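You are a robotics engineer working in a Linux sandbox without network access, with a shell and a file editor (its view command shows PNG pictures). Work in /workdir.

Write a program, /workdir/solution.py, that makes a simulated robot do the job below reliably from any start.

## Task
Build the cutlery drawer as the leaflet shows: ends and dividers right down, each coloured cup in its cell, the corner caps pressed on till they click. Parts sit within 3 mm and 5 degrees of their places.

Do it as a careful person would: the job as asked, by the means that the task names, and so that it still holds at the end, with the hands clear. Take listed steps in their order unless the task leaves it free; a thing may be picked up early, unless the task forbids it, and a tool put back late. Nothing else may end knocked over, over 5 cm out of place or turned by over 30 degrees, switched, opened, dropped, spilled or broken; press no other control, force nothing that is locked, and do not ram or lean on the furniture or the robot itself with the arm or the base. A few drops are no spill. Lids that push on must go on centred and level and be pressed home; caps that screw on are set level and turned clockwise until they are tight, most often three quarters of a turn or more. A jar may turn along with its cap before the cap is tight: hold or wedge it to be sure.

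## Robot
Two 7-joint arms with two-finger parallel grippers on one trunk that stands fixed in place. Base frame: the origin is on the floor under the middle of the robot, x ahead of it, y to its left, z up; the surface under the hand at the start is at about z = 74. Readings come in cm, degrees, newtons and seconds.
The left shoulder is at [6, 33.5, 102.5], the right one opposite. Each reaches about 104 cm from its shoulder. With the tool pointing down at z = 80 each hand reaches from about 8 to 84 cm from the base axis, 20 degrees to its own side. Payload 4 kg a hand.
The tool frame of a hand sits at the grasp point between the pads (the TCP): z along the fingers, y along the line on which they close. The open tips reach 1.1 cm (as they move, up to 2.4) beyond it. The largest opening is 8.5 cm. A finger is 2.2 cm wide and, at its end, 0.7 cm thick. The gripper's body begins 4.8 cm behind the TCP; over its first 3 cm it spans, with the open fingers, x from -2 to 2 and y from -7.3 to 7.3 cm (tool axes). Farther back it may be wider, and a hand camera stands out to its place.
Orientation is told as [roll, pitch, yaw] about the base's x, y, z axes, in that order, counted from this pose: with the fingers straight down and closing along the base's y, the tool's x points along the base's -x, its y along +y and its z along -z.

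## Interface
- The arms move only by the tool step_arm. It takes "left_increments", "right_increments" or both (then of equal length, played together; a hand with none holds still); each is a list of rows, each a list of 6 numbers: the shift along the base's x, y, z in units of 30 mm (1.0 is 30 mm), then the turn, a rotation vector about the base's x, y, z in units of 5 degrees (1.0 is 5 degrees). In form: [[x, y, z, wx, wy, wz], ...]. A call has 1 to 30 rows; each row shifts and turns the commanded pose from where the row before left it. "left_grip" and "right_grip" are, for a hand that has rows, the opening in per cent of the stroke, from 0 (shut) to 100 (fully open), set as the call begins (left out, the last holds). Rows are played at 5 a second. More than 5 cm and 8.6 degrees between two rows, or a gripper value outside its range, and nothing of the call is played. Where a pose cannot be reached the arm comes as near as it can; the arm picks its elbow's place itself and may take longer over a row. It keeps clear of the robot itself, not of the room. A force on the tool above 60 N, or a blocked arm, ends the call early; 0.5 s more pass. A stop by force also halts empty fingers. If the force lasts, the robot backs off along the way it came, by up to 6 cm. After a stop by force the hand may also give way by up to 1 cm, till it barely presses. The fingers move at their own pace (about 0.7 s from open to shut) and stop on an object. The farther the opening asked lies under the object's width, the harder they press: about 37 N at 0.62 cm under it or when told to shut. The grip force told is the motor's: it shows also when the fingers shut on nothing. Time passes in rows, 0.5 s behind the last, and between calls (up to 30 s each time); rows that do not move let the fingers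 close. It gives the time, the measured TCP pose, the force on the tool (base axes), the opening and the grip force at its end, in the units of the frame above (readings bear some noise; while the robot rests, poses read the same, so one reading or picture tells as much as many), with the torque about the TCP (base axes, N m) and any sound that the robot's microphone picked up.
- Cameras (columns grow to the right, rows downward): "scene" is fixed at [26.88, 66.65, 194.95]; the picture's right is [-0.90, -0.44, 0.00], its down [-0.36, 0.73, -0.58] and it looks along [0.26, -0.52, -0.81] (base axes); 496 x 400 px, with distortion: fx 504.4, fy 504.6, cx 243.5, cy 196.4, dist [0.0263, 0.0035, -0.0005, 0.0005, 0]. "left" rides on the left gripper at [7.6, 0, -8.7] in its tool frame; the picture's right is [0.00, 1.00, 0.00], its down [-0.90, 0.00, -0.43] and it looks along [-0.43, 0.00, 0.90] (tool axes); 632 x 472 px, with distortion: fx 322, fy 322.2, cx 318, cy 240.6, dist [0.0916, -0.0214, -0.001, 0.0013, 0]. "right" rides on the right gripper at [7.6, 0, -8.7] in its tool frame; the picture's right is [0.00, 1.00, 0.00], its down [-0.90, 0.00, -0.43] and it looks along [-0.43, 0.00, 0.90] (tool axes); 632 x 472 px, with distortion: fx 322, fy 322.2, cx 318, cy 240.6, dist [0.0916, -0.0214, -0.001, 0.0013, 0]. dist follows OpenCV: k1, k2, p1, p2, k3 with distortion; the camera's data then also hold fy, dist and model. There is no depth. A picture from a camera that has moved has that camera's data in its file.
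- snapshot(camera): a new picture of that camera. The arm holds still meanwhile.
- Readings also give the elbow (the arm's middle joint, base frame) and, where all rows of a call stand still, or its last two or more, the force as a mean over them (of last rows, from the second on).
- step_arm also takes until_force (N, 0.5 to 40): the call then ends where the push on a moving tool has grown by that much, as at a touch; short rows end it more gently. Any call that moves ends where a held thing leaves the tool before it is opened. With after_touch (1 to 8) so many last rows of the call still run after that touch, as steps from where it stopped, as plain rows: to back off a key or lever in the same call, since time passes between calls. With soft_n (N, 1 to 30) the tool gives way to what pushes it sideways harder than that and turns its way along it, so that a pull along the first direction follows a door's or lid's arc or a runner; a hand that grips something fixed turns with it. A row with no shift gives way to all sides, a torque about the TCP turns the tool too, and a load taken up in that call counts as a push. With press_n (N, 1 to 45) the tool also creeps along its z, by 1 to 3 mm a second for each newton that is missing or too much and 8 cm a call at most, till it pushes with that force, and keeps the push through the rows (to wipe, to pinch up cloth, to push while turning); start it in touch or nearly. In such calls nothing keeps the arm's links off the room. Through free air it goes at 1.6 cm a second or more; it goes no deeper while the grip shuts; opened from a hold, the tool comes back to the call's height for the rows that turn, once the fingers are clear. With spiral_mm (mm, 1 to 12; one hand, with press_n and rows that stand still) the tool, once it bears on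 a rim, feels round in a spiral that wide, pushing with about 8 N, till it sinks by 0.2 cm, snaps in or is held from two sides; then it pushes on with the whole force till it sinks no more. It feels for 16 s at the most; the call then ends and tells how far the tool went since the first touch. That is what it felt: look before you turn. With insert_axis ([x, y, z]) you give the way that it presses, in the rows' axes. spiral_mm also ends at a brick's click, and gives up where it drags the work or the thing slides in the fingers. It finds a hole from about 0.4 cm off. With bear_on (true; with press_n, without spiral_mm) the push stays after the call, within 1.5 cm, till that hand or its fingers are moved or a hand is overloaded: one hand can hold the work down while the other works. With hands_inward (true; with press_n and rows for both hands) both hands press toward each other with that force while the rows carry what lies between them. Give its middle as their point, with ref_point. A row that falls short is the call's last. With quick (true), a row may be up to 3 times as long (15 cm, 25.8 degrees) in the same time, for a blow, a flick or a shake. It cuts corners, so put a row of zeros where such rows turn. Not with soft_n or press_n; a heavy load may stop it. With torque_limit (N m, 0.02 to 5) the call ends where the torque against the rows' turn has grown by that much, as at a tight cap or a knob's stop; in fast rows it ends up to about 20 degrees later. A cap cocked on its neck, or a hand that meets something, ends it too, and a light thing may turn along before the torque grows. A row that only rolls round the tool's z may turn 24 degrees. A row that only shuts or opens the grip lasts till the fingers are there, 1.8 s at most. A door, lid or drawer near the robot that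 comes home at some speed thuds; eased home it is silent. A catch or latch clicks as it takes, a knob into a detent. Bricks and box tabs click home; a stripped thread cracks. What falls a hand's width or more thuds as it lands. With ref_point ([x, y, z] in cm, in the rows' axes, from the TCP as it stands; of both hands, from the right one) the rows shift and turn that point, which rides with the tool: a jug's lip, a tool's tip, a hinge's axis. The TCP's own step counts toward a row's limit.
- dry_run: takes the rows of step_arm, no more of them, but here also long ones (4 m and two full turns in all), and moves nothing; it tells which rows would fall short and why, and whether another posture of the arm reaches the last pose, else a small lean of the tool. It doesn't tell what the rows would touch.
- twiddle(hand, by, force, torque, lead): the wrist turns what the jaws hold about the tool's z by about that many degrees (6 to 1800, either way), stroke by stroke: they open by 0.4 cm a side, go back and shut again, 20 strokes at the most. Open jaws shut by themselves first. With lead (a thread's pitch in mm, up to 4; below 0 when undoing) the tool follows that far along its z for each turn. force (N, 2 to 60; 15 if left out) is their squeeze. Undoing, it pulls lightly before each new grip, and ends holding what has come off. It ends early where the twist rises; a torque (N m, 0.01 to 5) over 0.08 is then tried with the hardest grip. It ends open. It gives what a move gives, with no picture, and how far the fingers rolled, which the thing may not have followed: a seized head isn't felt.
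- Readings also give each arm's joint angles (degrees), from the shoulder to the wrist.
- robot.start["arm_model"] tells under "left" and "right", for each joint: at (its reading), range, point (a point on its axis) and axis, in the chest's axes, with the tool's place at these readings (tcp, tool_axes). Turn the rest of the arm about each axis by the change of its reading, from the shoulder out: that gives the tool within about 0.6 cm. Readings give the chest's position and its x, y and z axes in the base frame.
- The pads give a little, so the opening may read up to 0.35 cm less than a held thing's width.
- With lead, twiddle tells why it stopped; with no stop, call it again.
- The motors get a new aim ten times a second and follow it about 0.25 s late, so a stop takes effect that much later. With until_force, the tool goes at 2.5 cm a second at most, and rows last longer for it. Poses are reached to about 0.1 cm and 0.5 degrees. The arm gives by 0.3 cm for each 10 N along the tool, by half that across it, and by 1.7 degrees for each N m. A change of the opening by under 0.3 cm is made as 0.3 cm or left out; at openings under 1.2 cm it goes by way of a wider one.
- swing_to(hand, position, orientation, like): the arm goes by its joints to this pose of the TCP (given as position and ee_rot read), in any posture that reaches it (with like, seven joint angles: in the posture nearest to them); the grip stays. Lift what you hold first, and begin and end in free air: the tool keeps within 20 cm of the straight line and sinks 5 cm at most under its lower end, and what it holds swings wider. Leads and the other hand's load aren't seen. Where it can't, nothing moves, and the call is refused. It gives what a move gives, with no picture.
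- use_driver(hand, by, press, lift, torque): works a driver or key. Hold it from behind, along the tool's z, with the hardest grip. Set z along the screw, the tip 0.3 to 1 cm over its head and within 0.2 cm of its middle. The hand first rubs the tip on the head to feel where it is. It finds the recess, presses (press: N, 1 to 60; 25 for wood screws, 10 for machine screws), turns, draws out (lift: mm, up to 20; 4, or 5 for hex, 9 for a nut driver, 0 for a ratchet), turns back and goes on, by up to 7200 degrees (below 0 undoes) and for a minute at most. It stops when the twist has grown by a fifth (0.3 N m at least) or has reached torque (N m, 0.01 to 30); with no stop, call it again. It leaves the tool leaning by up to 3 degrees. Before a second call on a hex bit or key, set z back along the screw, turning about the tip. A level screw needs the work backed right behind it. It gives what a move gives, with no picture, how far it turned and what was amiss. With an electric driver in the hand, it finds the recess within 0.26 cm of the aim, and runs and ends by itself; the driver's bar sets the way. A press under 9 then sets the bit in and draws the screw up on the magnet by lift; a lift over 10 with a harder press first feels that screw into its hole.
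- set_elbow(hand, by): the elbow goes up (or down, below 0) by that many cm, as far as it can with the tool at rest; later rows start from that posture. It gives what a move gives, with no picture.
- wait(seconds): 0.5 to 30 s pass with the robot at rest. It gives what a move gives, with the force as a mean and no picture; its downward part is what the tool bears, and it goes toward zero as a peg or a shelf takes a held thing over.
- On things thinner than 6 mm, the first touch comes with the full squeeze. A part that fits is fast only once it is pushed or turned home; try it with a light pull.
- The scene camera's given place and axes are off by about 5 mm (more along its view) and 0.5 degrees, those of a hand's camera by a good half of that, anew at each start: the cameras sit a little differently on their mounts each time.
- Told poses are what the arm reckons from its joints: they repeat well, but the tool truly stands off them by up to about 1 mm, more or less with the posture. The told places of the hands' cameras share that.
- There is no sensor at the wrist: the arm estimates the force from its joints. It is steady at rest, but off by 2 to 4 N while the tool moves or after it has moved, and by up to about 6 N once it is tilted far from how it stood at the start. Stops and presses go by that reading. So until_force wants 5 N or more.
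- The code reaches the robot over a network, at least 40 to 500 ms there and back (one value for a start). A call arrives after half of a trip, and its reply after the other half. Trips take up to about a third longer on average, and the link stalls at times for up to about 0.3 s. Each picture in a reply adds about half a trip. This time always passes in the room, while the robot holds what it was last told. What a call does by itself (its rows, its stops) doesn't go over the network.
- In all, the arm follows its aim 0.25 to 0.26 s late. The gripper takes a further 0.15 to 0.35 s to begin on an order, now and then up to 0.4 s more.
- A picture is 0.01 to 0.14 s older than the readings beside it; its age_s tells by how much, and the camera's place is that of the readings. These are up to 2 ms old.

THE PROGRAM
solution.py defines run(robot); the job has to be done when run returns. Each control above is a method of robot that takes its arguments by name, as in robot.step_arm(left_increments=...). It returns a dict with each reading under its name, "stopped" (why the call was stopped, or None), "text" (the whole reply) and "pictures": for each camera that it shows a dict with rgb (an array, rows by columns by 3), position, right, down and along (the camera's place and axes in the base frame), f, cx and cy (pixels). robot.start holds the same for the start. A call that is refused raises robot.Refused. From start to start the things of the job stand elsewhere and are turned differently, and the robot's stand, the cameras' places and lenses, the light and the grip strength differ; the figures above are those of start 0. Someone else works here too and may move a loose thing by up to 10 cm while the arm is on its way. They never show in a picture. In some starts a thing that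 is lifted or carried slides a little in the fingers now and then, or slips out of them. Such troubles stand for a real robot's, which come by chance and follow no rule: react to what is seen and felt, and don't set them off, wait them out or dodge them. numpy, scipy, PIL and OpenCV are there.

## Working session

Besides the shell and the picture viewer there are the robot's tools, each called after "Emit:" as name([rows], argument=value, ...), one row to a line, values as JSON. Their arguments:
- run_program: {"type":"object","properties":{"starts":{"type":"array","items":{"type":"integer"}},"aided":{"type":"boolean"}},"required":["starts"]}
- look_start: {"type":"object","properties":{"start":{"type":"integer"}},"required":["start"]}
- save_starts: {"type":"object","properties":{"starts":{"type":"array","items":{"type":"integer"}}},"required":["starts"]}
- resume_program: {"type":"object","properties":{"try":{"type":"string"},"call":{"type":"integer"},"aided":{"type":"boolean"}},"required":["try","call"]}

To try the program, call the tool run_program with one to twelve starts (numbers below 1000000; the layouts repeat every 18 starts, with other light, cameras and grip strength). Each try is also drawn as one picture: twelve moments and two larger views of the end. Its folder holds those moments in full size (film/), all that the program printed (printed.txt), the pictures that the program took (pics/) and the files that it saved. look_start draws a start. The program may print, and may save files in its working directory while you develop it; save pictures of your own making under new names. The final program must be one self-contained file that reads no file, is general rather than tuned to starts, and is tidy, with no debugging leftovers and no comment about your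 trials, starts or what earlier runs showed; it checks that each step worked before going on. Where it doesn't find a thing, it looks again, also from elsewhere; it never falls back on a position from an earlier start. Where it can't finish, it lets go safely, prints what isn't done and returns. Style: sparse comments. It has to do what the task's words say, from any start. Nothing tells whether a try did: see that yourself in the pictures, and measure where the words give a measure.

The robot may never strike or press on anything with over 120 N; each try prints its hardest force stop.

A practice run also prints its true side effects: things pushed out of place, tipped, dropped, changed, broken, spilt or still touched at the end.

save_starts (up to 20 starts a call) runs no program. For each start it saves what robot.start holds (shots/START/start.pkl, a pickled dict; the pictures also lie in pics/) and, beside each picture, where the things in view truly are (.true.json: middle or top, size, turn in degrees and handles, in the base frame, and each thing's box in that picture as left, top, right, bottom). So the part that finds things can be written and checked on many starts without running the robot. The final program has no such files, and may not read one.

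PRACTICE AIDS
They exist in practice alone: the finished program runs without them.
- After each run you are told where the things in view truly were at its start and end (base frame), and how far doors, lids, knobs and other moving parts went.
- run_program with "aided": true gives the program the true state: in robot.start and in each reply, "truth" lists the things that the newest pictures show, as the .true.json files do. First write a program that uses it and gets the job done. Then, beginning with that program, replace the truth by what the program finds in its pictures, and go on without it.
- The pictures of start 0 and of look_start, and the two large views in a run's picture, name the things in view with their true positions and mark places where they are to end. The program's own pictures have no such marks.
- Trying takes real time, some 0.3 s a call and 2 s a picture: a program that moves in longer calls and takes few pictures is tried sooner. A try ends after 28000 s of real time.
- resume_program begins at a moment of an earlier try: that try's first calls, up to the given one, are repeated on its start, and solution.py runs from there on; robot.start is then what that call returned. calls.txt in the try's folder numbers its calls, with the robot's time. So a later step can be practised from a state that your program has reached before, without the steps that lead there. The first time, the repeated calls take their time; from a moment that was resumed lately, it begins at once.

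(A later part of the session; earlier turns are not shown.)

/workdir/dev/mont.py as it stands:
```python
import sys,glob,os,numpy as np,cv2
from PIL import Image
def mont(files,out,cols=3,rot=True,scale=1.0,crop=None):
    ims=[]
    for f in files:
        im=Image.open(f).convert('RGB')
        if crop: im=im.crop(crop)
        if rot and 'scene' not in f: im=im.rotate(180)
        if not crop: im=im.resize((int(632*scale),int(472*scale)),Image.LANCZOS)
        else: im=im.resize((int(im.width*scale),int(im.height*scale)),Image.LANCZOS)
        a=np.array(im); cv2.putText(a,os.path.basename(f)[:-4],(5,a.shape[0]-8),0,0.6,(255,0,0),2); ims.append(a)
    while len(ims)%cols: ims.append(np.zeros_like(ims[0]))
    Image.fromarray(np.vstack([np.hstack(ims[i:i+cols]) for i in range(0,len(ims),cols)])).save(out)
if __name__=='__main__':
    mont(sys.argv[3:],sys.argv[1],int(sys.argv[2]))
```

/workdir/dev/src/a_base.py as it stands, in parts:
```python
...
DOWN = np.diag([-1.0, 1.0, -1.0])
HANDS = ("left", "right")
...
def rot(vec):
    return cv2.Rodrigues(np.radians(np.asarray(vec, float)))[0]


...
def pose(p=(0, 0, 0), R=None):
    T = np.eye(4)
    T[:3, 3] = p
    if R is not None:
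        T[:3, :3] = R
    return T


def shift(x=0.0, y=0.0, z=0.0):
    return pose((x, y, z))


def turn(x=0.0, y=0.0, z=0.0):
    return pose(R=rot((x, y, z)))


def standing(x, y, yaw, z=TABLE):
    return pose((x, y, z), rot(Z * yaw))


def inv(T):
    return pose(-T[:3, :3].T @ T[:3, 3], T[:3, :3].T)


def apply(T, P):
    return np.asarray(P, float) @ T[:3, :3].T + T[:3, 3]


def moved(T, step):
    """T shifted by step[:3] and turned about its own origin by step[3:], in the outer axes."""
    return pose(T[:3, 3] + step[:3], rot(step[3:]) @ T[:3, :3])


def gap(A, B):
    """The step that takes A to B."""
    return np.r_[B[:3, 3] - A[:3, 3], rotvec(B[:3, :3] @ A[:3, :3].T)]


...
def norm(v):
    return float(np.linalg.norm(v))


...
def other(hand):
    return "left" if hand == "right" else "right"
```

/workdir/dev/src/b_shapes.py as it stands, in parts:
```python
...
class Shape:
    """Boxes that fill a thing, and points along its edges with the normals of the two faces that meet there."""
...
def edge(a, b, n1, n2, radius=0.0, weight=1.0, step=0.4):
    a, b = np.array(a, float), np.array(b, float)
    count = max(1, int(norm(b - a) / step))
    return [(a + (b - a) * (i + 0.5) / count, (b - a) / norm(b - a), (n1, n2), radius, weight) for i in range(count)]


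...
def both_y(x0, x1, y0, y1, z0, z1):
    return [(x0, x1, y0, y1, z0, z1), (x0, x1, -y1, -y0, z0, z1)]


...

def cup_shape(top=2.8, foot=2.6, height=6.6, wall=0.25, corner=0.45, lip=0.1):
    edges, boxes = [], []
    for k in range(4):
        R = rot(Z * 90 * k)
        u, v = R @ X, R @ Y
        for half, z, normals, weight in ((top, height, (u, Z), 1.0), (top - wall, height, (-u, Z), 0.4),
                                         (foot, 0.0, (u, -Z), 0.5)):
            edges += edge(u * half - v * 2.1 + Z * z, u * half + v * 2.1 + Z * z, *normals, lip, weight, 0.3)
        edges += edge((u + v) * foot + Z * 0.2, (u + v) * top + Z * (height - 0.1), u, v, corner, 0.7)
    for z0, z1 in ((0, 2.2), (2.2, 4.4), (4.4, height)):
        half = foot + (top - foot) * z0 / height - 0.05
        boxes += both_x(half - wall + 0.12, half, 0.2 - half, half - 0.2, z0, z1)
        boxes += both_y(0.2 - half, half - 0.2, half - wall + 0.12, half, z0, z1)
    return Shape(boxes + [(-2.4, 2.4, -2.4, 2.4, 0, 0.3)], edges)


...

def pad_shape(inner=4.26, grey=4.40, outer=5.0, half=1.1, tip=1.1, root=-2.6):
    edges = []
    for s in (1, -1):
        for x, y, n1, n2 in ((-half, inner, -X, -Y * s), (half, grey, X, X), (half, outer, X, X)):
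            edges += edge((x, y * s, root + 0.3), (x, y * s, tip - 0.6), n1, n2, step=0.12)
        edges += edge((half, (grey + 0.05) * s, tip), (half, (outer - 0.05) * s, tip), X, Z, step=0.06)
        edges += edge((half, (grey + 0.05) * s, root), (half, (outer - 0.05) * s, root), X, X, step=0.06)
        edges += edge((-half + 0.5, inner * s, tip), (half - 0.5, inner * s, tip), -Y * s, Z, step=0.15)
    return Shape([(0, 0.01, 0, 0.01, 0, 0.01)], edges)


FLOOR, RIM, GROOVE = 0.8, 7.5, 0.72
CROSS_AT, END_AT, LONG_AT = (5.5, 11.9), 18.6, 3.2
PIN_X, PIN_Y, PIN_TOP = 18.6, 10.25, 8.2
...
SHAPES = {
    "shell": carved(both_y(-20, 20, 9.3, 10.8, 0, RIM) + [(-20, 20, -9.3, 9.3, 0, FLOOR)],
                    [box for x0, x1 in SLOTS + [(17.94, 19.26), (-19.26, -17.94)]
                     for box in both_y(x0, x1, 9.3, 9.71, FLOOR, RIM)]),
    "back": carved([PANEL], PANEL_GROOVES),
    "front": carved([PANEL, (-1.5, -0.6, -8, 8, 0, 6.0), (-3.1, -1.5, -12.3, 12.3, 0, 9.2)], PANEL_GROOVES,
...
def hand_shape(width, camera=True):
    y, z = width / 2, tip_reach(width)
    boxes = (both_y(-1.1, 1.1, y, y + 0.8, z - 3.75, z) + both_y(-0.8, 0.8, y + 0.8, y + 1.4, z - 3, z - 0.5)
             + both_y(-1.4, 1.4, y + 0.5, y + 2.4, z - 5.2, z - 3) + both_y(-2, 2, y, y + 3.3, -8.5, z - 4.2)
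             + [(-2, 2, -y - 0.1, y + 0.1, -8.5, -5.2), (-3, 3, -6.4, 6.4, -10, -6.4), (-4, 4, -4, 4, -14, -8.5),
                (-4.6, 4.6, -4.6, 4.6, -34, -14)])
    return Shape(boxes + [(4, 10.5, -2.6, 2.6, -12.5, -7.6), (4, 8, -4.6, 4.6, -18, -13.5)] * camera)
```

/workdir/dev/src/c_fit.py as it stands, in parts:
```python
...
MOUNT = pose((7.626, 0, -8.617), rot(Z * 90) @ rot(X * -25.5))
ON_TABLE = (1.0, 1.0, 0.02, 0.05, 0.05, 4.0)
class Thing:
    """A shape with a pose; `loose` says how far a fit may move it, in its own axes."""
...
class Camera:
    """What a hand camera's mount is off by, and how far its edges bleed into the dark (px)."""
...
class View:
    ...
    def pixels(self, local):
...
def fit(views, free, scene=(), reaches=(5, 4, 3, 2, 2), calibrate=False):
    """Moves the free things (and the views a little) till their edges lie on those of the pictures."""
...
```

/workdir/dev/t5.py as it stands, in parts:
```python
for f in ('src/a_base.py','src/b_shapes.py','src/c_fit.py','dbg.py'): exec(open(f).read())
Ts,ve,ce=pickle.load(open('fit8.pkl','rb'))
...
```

View /workdir/pics/z.png

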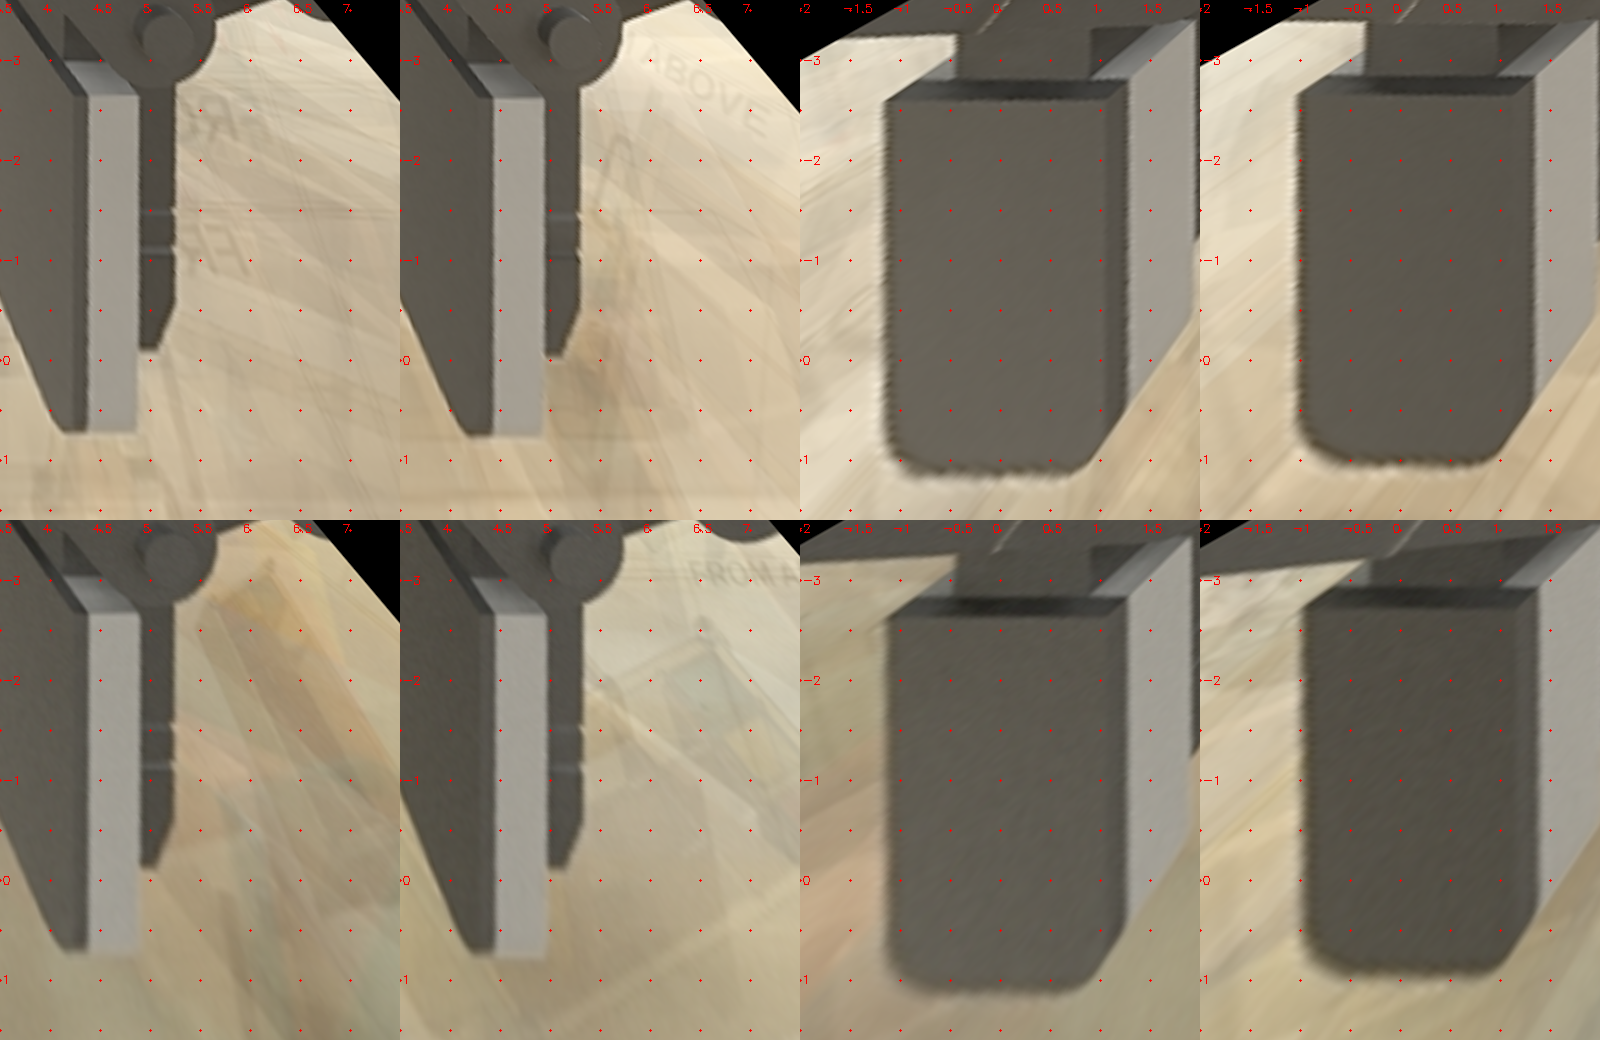

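```bash
cd /workdir/dev && python3 - <<'EOF'
s=open('src/b_shapes.py').read()
a=s.index('def pad_shape'); b=s.index('FLOOR, RIM, GROOVE')
s=s[:a]+'''def pad_shape(inner=4.27, grey=4.41, outer=4.92, half=1.1, tip=1.1, root=-2.65):
    """The open fingers' pads as their own camera sees them."""
    edges = []
    for s in (1, -1):
        for x, y in ((-half, inner), (half, grey), (half, outer)):
            edges += edge((x, y * s, root + 0.3), (x, y * s, tip - 0.7), X, X, 0, 0.1, 0.15)
        for z in (root, tip - 0.35):
            edges += edge((half, (grey + 0.05) * s, z), (half, (outer - 0.05) * s, z), X, X, 0, 0.1, 0.04)
        edges += edge((-0.5, inner * s, tip), (0.5, inner * s, tip), X, X, 0, 0.1, 0.15)
    return Shape([(0, 0, 0, 0, 0, 0)], edges)


'''+s[b:]
s=s.replace('foot=2.6, height=6.6, wall=0.25, corner=0.45, lip=0.1','foot=2.68, height=6.6, wall=0.25, corner=0.42, lip=0.11')
s=s.replace('both_y(-0.8, 0.8, y + 0.8, y + 1.4, z - 3, z - 0.5)','both_y(-0.8, 0.8, y + 0.8, y + 1.35, z - 3, z - 0.9)')
open('src/b_shapes.py','w').write(s)
EOF
cat >> src/c_fit.py <<'EOF'
def find_pads(view):
    """A first guess of a camera's place on its mount, from where it sees the open fingers."""
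    shape = SHAPES["pads"]
    grey = cv2.GaussianBlur(np.log(view.image.mean(2) + 15), (0, 0), 1.2)
    slope = np.dstack([cv2.Sobel(grey, cv2.CV_32F, 1, 0), cv2.Sobel(grey, cv2.CV_32F, 0, 1)])
    local = apply(inv(MOUNT), shape.points)
    along = view.pixels(local + 0.01 * shape.dirs @ MOUNT[:3, :3]) - view.pixels(local)
    normals = np.stack([-along[:, 1], along[:, 0]], 1) / np.linalg.norm(along, axis=1, keepdims=True)
    offsets = np.array(list(itertools.product(np.linspace(-0.7, 0.7, 29), repeat=3)))
    uv = view.pixels(local - (offsets @ MOUNT[:3, :3])[:, None]).astype(np.float32)
    score = np.minimum(np.abs((cv2.remap(slope, uv, None, cv2.INTER_LINEAR) * normals).sum(2)), 1.0).mean(1)
    view.camera.error[:3] = offsets[np.argmax(score - 0.05 * (offsets ** 2).sum(1))]


EOF
cat > x_core.py <<'EOF'
# experimental motion core
class Bot:
    def __init__(s,robot):
        s.r=robot; s.last=robot.start; s.aim={h:s.at(h) for h in HANDS}; s.cams={h:Camera() for h in HANDS}; s.log=True
    def at(s,h): return pose(s.last[h+'_position'],Rotation.from_euler('xyz',s.last[h+'_ee_rot'],degrees=True).as_matrix()@DOWN)
    def play(s,h,poses,width=None,tag='',**kw):
        rows=[]; T=s.aim[h]
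        for P in poses:
            g=gap(T,P); rows.append([float(v) for v in np.r_[g[:3]/3,g[3:]/5]]); T=P
        if width is not None: kw[h+'_grip']=float(np.clip(width/8.5*100,0,100))
        while rows:
            r=s.r.step_arm(**{h+'_increments':rows[:30]},**kw); rows=rows[30:]; s.last=r
            if r['stopped']: break
        e=gap(T,s.at(h))
        s.aim[h]=s.at(h) if r['stopped'] or norm(e[:3])>1.5 or 'press_n' in kw else T
        extra=[l for l in r['text'].split('\n') if l.split(':')[0] not in r or 'sound' in l or 'stopped' in l]
        if tag or r['stopped'] or norm(e[:3])>0.3: print(tag,h,'p',r[h+'_position'],'e',np.round(e,2),'F',r[h+'_contact_force'],'M',r[h+'_moment'],'w',r[h+'_width'],r[h+'_grip_force'],'t',r['clock'],extra)
        return r
    def line(s,h,P,step=4.0,ang=8.0,spin=0,**kw):
        T=s.aim[h]
        if spin:
            n=int(abs(spin)/20)+1; s.play(h,[T@turn(z=-spin*(i+1)/n) for i in range(n)]); T=s.aim[h]
        g=gap(T,P); n=max(1,int(np.ceil(max(norm(g[:3])/step,norm(g[3:])/ang))))
        return s.play(h,[moved(T,g*(i+1)/n) for i in range(n)],**kw)
    def grip(s,h,w,**kw): return s.play(h,[s.aim[h]]*2,width=w,**kw)
    def snap(s,h):
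        s.play(h,[s.aim[h]])
        r=s.r.snapshot(camera=h); s.truth=r.get('truth'); return View(r['pictures'][h],s.cams[h],s.last[h+'_width'])
def tool(p,yaw=0,pitch=0,roll=0): return pose(p,rot(Z*yaw)@rot(Y*pitch)@rot(X*roll)@DOWN)
def viewing(tgt,yaw,pitch,d,up=0.15):
    R=tool((0,0,0),yaw,pitch)[:3,:3]; C=R@MOUNT[:3,:3]
    return pose(np.array(tgt,float)-C[:,2]*d+C[:,1]*d*up-R@MOUNT[:3,3],R)
KIND={'drawer shell':'shell','drawer back':'back','cutlery drawer front':'front','cross divider':'cross','long divider':'long','drawer cup':'cup','corner cap':'cap','long stand':'long stand','short stand':'short stand'}
def from_truth(tr):
    tr=tr['things'] if isinstance(tr,dict) else tr
    out={}
    for a in tr:
        if a['name'] not in KIND: continue
        k=KIND[a['name']]; T=standing(a['centre'][0],a['centre'][1],a['yaw'],a['foot_top_z'][0])
        if k=='front': T=T@shift(2.9)
        n=k if k not in ('cross','long','cup','cap') else k+str(sum(t.kind==k for t in out.values()))
        out[n]=Thing(n,k,T,loose=(1,1,.05,1,.05,3) if k in ('cross','long') else ON_TABLE)
    return out
def calib(b,W):
    vs=[]; c=W['shell'].T[:3,3]
    for h,s in (('right',-1),('left',1)):
        b.line(other(h),tool((40,-s*45,108)),spin=-180*s*(h=='left')*-1*0)
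        b.line(h,viewing((c[0],c[1]+s*15,80),0,0,28)); vs.append(b.snap(h)); find_pads(vs[-1])
        b.line(h,viewing((c[0],c[1]+s*15,80),s*90,0,26)); vs.append(b.snap(h))
        b.line(h,viewing((c[0]-3,c[1]+s*15,80),s*175,0,24)); vs.append(b.snap(h))
        b.line(h,tool((45,s*35,108),s*90)); b.line(h,tool((40,s*45,108)))
    fit(vs,[],reaches=(3,2),calibrate=True)
    fit(vs,list(W.values()),reaches=(6,5,4,3,2,2),calibrate=True)
    print('cams',[np.round(c.error,3) for c in b.cams.values()])
EOF
cat > mk.sh <<'EOF'
#!/bin/bash
cd /workdir/dev; cat src/a_base.py src/b_shapes.py src/c_fit.py x_core.py "$@" > ../solution.py
EOF
chmod +x mk.sh
cat > e1.py <<'EOF'
def run(robot):
    np.set_printoptions(precision=3,suppress=True,linewidth=170)
    b=Bot(robot); W=from_truth(robot.start['truth']); print(list(W))
    calib(b,W); sc=list(W.values()); sh=W['shell']
    h='right'; cap=min((t for t in sc if t.kind=='cap'),key=lambda t:t.T[1,3])
    p=cap.T[:3,3]
    b.line(h,tool(p+[0,0,12],0)); v=b.snap(h); v.sway=(1e-3,1e-3); fit([v],[cap],sc); p=cap.T[:3,3]; print('cap',p,cap.match)
    b.line(h,tool(p+[0,0,6]),width=4.0); G=tool(p+[0,0,2.43+0.2])
    b.line(h,G,step=1.0,tag='down'); b.grip(h,0,tag='shut')
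    b.line(h,tool(p+[0,0,15]),tag='up'); b.snap(h)
    b.line(h,tool((50,-12,104),0)); b.line(h,tool((50,-10,104),0,0,60),tag='show')
    o='left'
    b.line(o,tool((50,30,108),0),spin=0); b.line(o,tool((50,30,108),270),spin=270)
    b.line(o,viewing((50,-8,102.5),270,-65,24,0.1),tag='obs'); b.snap(o)
    b.line(o,viewing((50,-8,102.5),270,-65,17,0.25),tag='obs'); b.snap(o)
    b.line(o,tool((45,35,108),270))
    b.line(h,tool((50,-20,100),0))
    pin=apply(sh.T,(PIN_X,-PIN_Y,RIM))
    b.line(o,viewing(pin,270,-30,28,0.15),tag='obs')
    b.line(h,tool(pin+[0,0,2.63+1.5]),tag='hover'); b.snap(h); b.snap(o)
EOF
./mk.sh e1.py
```

```text
(no output)
```

Emit:
run_program(starts=[8], aided=true)

```text
start 8: the program ran to its end; ended at 85 s after 52 calls; force stops 0; side effects: none; picture: runs/006_start8/film.png
truly, at the start (base frame, cm): drawer shell middle [57.1, -8.0, 78.1], turned -92.0 degrees; drawer back middle [54.9, -33.3, 77.3], turned -92.0 degrees; cutlery drawer front middle [56.1, 21.2, 78.6], turned -104.0 degrees; cross divider middle [58.4, -38.4, 77.2], turned -8.0 degrees; long divider middle [33.3, -5.5, 77.2], turned -92.0 degrees; cross divider middle [57.8, -42.9, 77.2], turned -8.0 degrees; long divider middle [37.8, -5.7, 77.2], turned -92.0 degrees; drawer cup middle [50.1, 44.7, 77.3], turned 117.0 degrees; drawer cup middle [61.6, 33.1, 77.3], turned -82.0 degrees; drawer cup middle [40.6, 33.9, 77.3], turned -116.0 degrees; corner cap middle [40.4, 23.8, 74.6], turned -152.0 degrees; corner cap middle [30.2, 19.7, 74.6], turned 170.0 degrees; corner cap middle [34.1, -34.6, 74.6], turned 43.0 degrees; corner cap middle [41.6, -43.6, 74.6], turned -22.0 degrees; long stand middle [35.6, -5.6, 75.0], turned -92.0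 degrees; short stand middle [58.1, -40.7, 75.0], turned -8.0 degrees
truly, at the end (base frame, cm): drawer shell middle [57.1, -8.0, 78.1], turned -92.0 degrees; drawer back middle [54.9, -33.3, 77.3], turned -92.0 degrees; cutlery drawer front middle [56.1, 21.2, 78.6], turned -104.0 degrees; cross divider middle [58.4, -38.4, 77.2], turned -8.0 degrees; long divider middle [33.3, -5.5, 77.2], turned -92.0 degrees; cross divider middle [57.8, -42.9, 77.2], turned -8.0 degrees; long divider middle [37.8, -5.7, 77.2], turned -92.0 degrees; drawer cup middle [50.1, 44.7, 77.3], turned 117.0 degrees; drawer cup middle [61.6, 33.1, 77.3], turned -82.0 degrees; drawer cup middle [40.6, 33.9, 77.3], turned -116.0 degrees; corner cap middle [40.4, 23.8, 74.6], turned -152.0 degrees; corner cap middle [30.2, 19.7, 74.6], turned 170.0 degrees; corner cap middle [34.1, -34.6, 74.6], turned 43.0 degrees; corner cap middle [38.4, -47.8, 74.6], turned -22.0 degrees; short stand middle [58.1, -40.7, 75.0], turned -8.0 degrees; long stand middle [35.6, -5.6, 75.0], turned -92.0 degrees
['shell', 'back', 'front', 'cross0', 'long0', 'cross1', 'long1', 'cup0', 'cup1', 'cup2', 'cap0', 'cap1', 'cap2', 'cap3', 'long stand', 'short stand']
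cams [array([-0.096, -0.129, -0.258, -0.138, -0.018,  0.444,  0.067]), array([-0.033,  0.126,  0.125, -0.286, -0.353,  0.181, -0.001])]
cap [ 41.595 -43.578  74.001] 0.8181818181818182
down right p [41.52, -43.66, 76.57] e [-0.07 -0.08 -0.06 -0.1   0.1   0.1 ] F [-1.0, -1.7, -0.8] M [0.38, 0.07, -0.11] w 3.96 0.0 t 48.9 []
shut right p [41.52, -43.67, 76.58] e [-0.07 -0.09 -0.05 -0.1  -0.    0.1 ] F [-1.0, -1.6, -0.8] M [0.38, 0.07, -0.11] w 0.0 21.8 t 50.5 []
up right p [41.47, -43.66, 88.94] e [-0.12 -0.08 -0.06 -0.2  -0.    0.1 ] F [-1.6, -1.3, -0.1] M [0.34, 0.03, -0.07] w 0.0 21.4 t 52.0 []
show right p [49.92, -10.15, 103.99] e [-0.08 -0.15 -0.01 -0.    0.    0.1 ] F [-1.0, -1.7, -1.1] M [0.32, 0.19, -0.16] w 0.0 21.6 t 59.2 []
obs left p [50.02, 5.09, 108.0] e [ 0.02  0.1   0.04 -0.    0.13  0.03] F [0.4, 4.2, 3.1] M [0.25, 0.61, -0.41] w 8.52 0.1 t 70.2 []
obs left p [49.92, -1.96, 109.92] e [-0.08  0.04  0.05  0.1   0.17  0.04] F [0.2, 3.8, 1.9] M [0.17, 0.63, -0.5] w 8.52 0.0 t 72.3 []
obs left p [46.28, -16.34, 97.17] e [ 0.09  0.07 -0.04  0.3   0.17  0.  ] F [-0.2, 3.8, 0.5] M [-0.49, 0.37, -0.2] w 8.52 0.1 t 81.7 []
hover right p [46.06, -26.3, 85.57] e [-0.13 -0.1  -0.1   0.   -0.    0.  ] F [0.5, 0.0, -1.3] M [0.09, 0.26, 0.08] w 0.0 22.0 t 83.3 []
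```

```bash
cd /workdir/dev && python3 - <<'EOF'
s=open('e1.py').read()
a=s.index("    p=cap.T[:3,3]\n"); b=s.index("    b.line(h,tool((50,-12,104),0))")
s=s[:a]+'''    p=cap.T[:3,3]
    for k in range(3):
        b.line(h,tool(p+[0,0,12],0),width=8.5); v=b.snap(h); v.sway=(1e-3,1e-3)
        cap.T=min((t.T for t in from_truth(b.truth).values() if t.kind=='cap'),key=lambda T:norm(T[:3,3]-p))
        fit([v],[cap],sc); p=cap.T[:3,3]; print('cap',p,cap.match)
        b.line(h,tool(p+[0,0,6]),width=4.0); b.snap(h); print([t.T[:3,3] for t in from_truth(b.truth).values() if t.kind=='cap'])
        G=tool(p+[0,0,2.43+0.2])
        b.line(h,G,step=1.0,tag='down'); r=b.grip(h,0,tag='shut')
        b.line(h,tool(p+[0,0,15]),tag='up')
        if r[h+'_width']>1: break
    b.snap(h)
'''+s[b:]
open('e1.py','w').write(s)
EOF
./mk.sh e1.py
```

```text
(no output)
```

Emit:
run_program(starts=[8], aided=true)

```text
start 8: the program ran to its end; ended at 82 s after 54 calls; force stops 0; side effects: cd lock is still touched; picture: runs/007_start8/film.png
truly, at the start (base frame, cm): drawer shell middle [57.1, -8.0, 78.1], turned -92.0 degrees; drawer back middle [54.9, -33.3, 77.3], turned -92.0 degrees; cutlery drawer front middle [56.1, 21.2, 78.6], turned -104.0 degrees; cross divider middle [58.4, -38.4, 77.2], turned -8.0 degrees; long divider middle [33.3, -5.5, 77.2], turned -92.0 degrees; cross divider middle [57.8, -42.9, 77.2], turned -8.0 degrees; long divider middle [37.8, -5.7, 77.2], turned -92.0 degrees; drawer cup middle [50.1, 44.7, 77.3], turned 117.0 degrees; drawer cup middle [61.6, 33.1, 77.3], turned -82.0 degrees; drawer cup middle [40.6, 33.9, 77.3], turned -116.0 degrees; corner cap middle [40.4, 23.8, 74.6], turned -152.0 degrees;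 corner cap middle [30.2, 19.7, 74.6], turned 170.0 degrees; corner cap middle [34.1, -34.6, 74.6], turned 43.0 degrees; corner cap middle [41.6, -43.6, 74.6], turned -22.0 degrees; long stand middle [35.6, -5.6, 75.0], turned -92.0 degrees; short stand middle [58.1, -40.7, 75.0], turned -8.0 degrees
truly, at the end (base frame, cm): drawer shell middle [57.1, -8.0, 78.1], turned -92.0 degrees; drawer back middle [54.9, -33.3, 77.3], turned -92.0 degrees; cutlery drawer front middle [56.1, 21.2, 78.6], turned -104.0 degrees; cross divider middle [58.4, -38.4, 77.2], turned -8.0 degrees; long divider middle [33.3, -5.5, 77.2], turned -92.0 degrees; cross divider middle [57.8, -42.9, 77.2], turned -8.0 degrees; long divider middle [37.8, -5.7, 77.2], turned -92.0 degrees; drawer cup middle [50.1, 44.7, 77.3], turned 117.0 degrees; drawer cup middle [61.6, 33.1, 77.3], turned -82.0 degrees; drawer cup middle [40.6, 33.9, 77.3], turned -116.0 degrees; corner cap middle [40.4, 23.8, 74.6], turned -152.0 degrees; corner cap middle [30.2, 19.7, 74.6], turned 170.0 degrees; corner cap middle [34.1, -34.6, 74.6], turned 43.0 degrees; corner cap middle [46.2, -26.3, 83.7], turned -22.0 degrees; short stand middle [58.1, -40.7, 75.0], turned -8.0 degrees; long stand middle [35.6, -5.6, 75.0], turned -92.0 degrees
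['shell', 'back', 'front', 'cross0', 'long0', 'cross1', 'long1', 'cup0', 'cup1', 'cup2', 'cap0', 'cap1', 'cap2', 'cap3', 'long stand', 'short stand']
cams [array([-0.095, -0.13 , -0.262, -0.144, -0.015,  0.442,  0.056]), array([-0.036,  0.125,  0.132, -0.282, -0.346,  0.171, -0.009])]
cap [ 41.598 -43.605  74.001] 0.7878787878787878
[array([40.4, 23.8, 74. ]), array([30.2, 19.7, 74. ]), array([ 34.1, -34.6,  74. ]), array([ 41.6, -43.6,  74. ])]
down right p [41.49, -43.67, 76.58] e [-0.11 -0.06 -0.05 -0.1  -0.1  -0.  ] F [-1.0, -2.5, -0.5] M [0.43, 0.0, 0.04] w 3.96 0.1 t 48.7 []
shut right p [41.49, -43.68, 76.6] e [-0.11 -0.07 -0.03 -0.2  -0.1  -0.  ] F [-1.0, -2.6, -0.3] M [0.42, -0.01, 0.03] w 2.08 27.0 t 50.4 []
up right p [41.51, -43.66, 89.08] e [-0.09 -0.05  0.08 -0.2  -0.2  -0.  ] F [0.3, -1.5, -0.2] M [0.36, 0.34, -0.12] w 2.08 26.7 t 51.8 []
show right p [49.84, -10.07, 103.99] e [-0.16 -0.07 -0.01  0.2   0.    0.  ] F [-2.1, -1.6, -1.9] M [0.46, 0.1, -0.37] w 2.08 26.4 t 57.4 []
obs left p [49.98, 5.04, 108.01] e [-0.02  0.05  0.05  0.3   0.    0.2 ] F [0.5, 3.6, 1.6] M [0.07, 0.73, -0.47] w 8.52 0.0 t 67.2 []
obs left p [49.94, -1.9, 109.86] e [-0.06  0.1  -0.01 -0.    0.    0.  ] F [0.2, 4.6, 2.1] M [0.2, 0.58, -0.42] w 8.52 0.2 t 69.3 []
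obs left p [46.19, -16.34, 97.15] e [-0.01  0.06 -0.06  0.3   0.17  0.1 ] F [0.5, 2.5, 1.4] M [-0.2, 0.31, -0.11] w 8.52 0.2 t 78.8 []
hover right p [46.05, -26.25, 85.65] e [-0.15 -0.07 -0.02  0.1  -0.1  -0.1 ] F [-0.8, -0.2, 0.1] M [0.05, 0.13, -0.02] w 2.08 26.7 t 80.4 []
```

```bash
cd /workdir; D=$(ls -d runs/* | tail -1); python3 dev/mont.py pics/z.png 3 $(ls $D/pics/*.png | tail -6); tail -3 $D/calls.txt
```

```text
52 81.3 s snapshot
53 82.2 s step_arm
54 82.3 s snapshot
```

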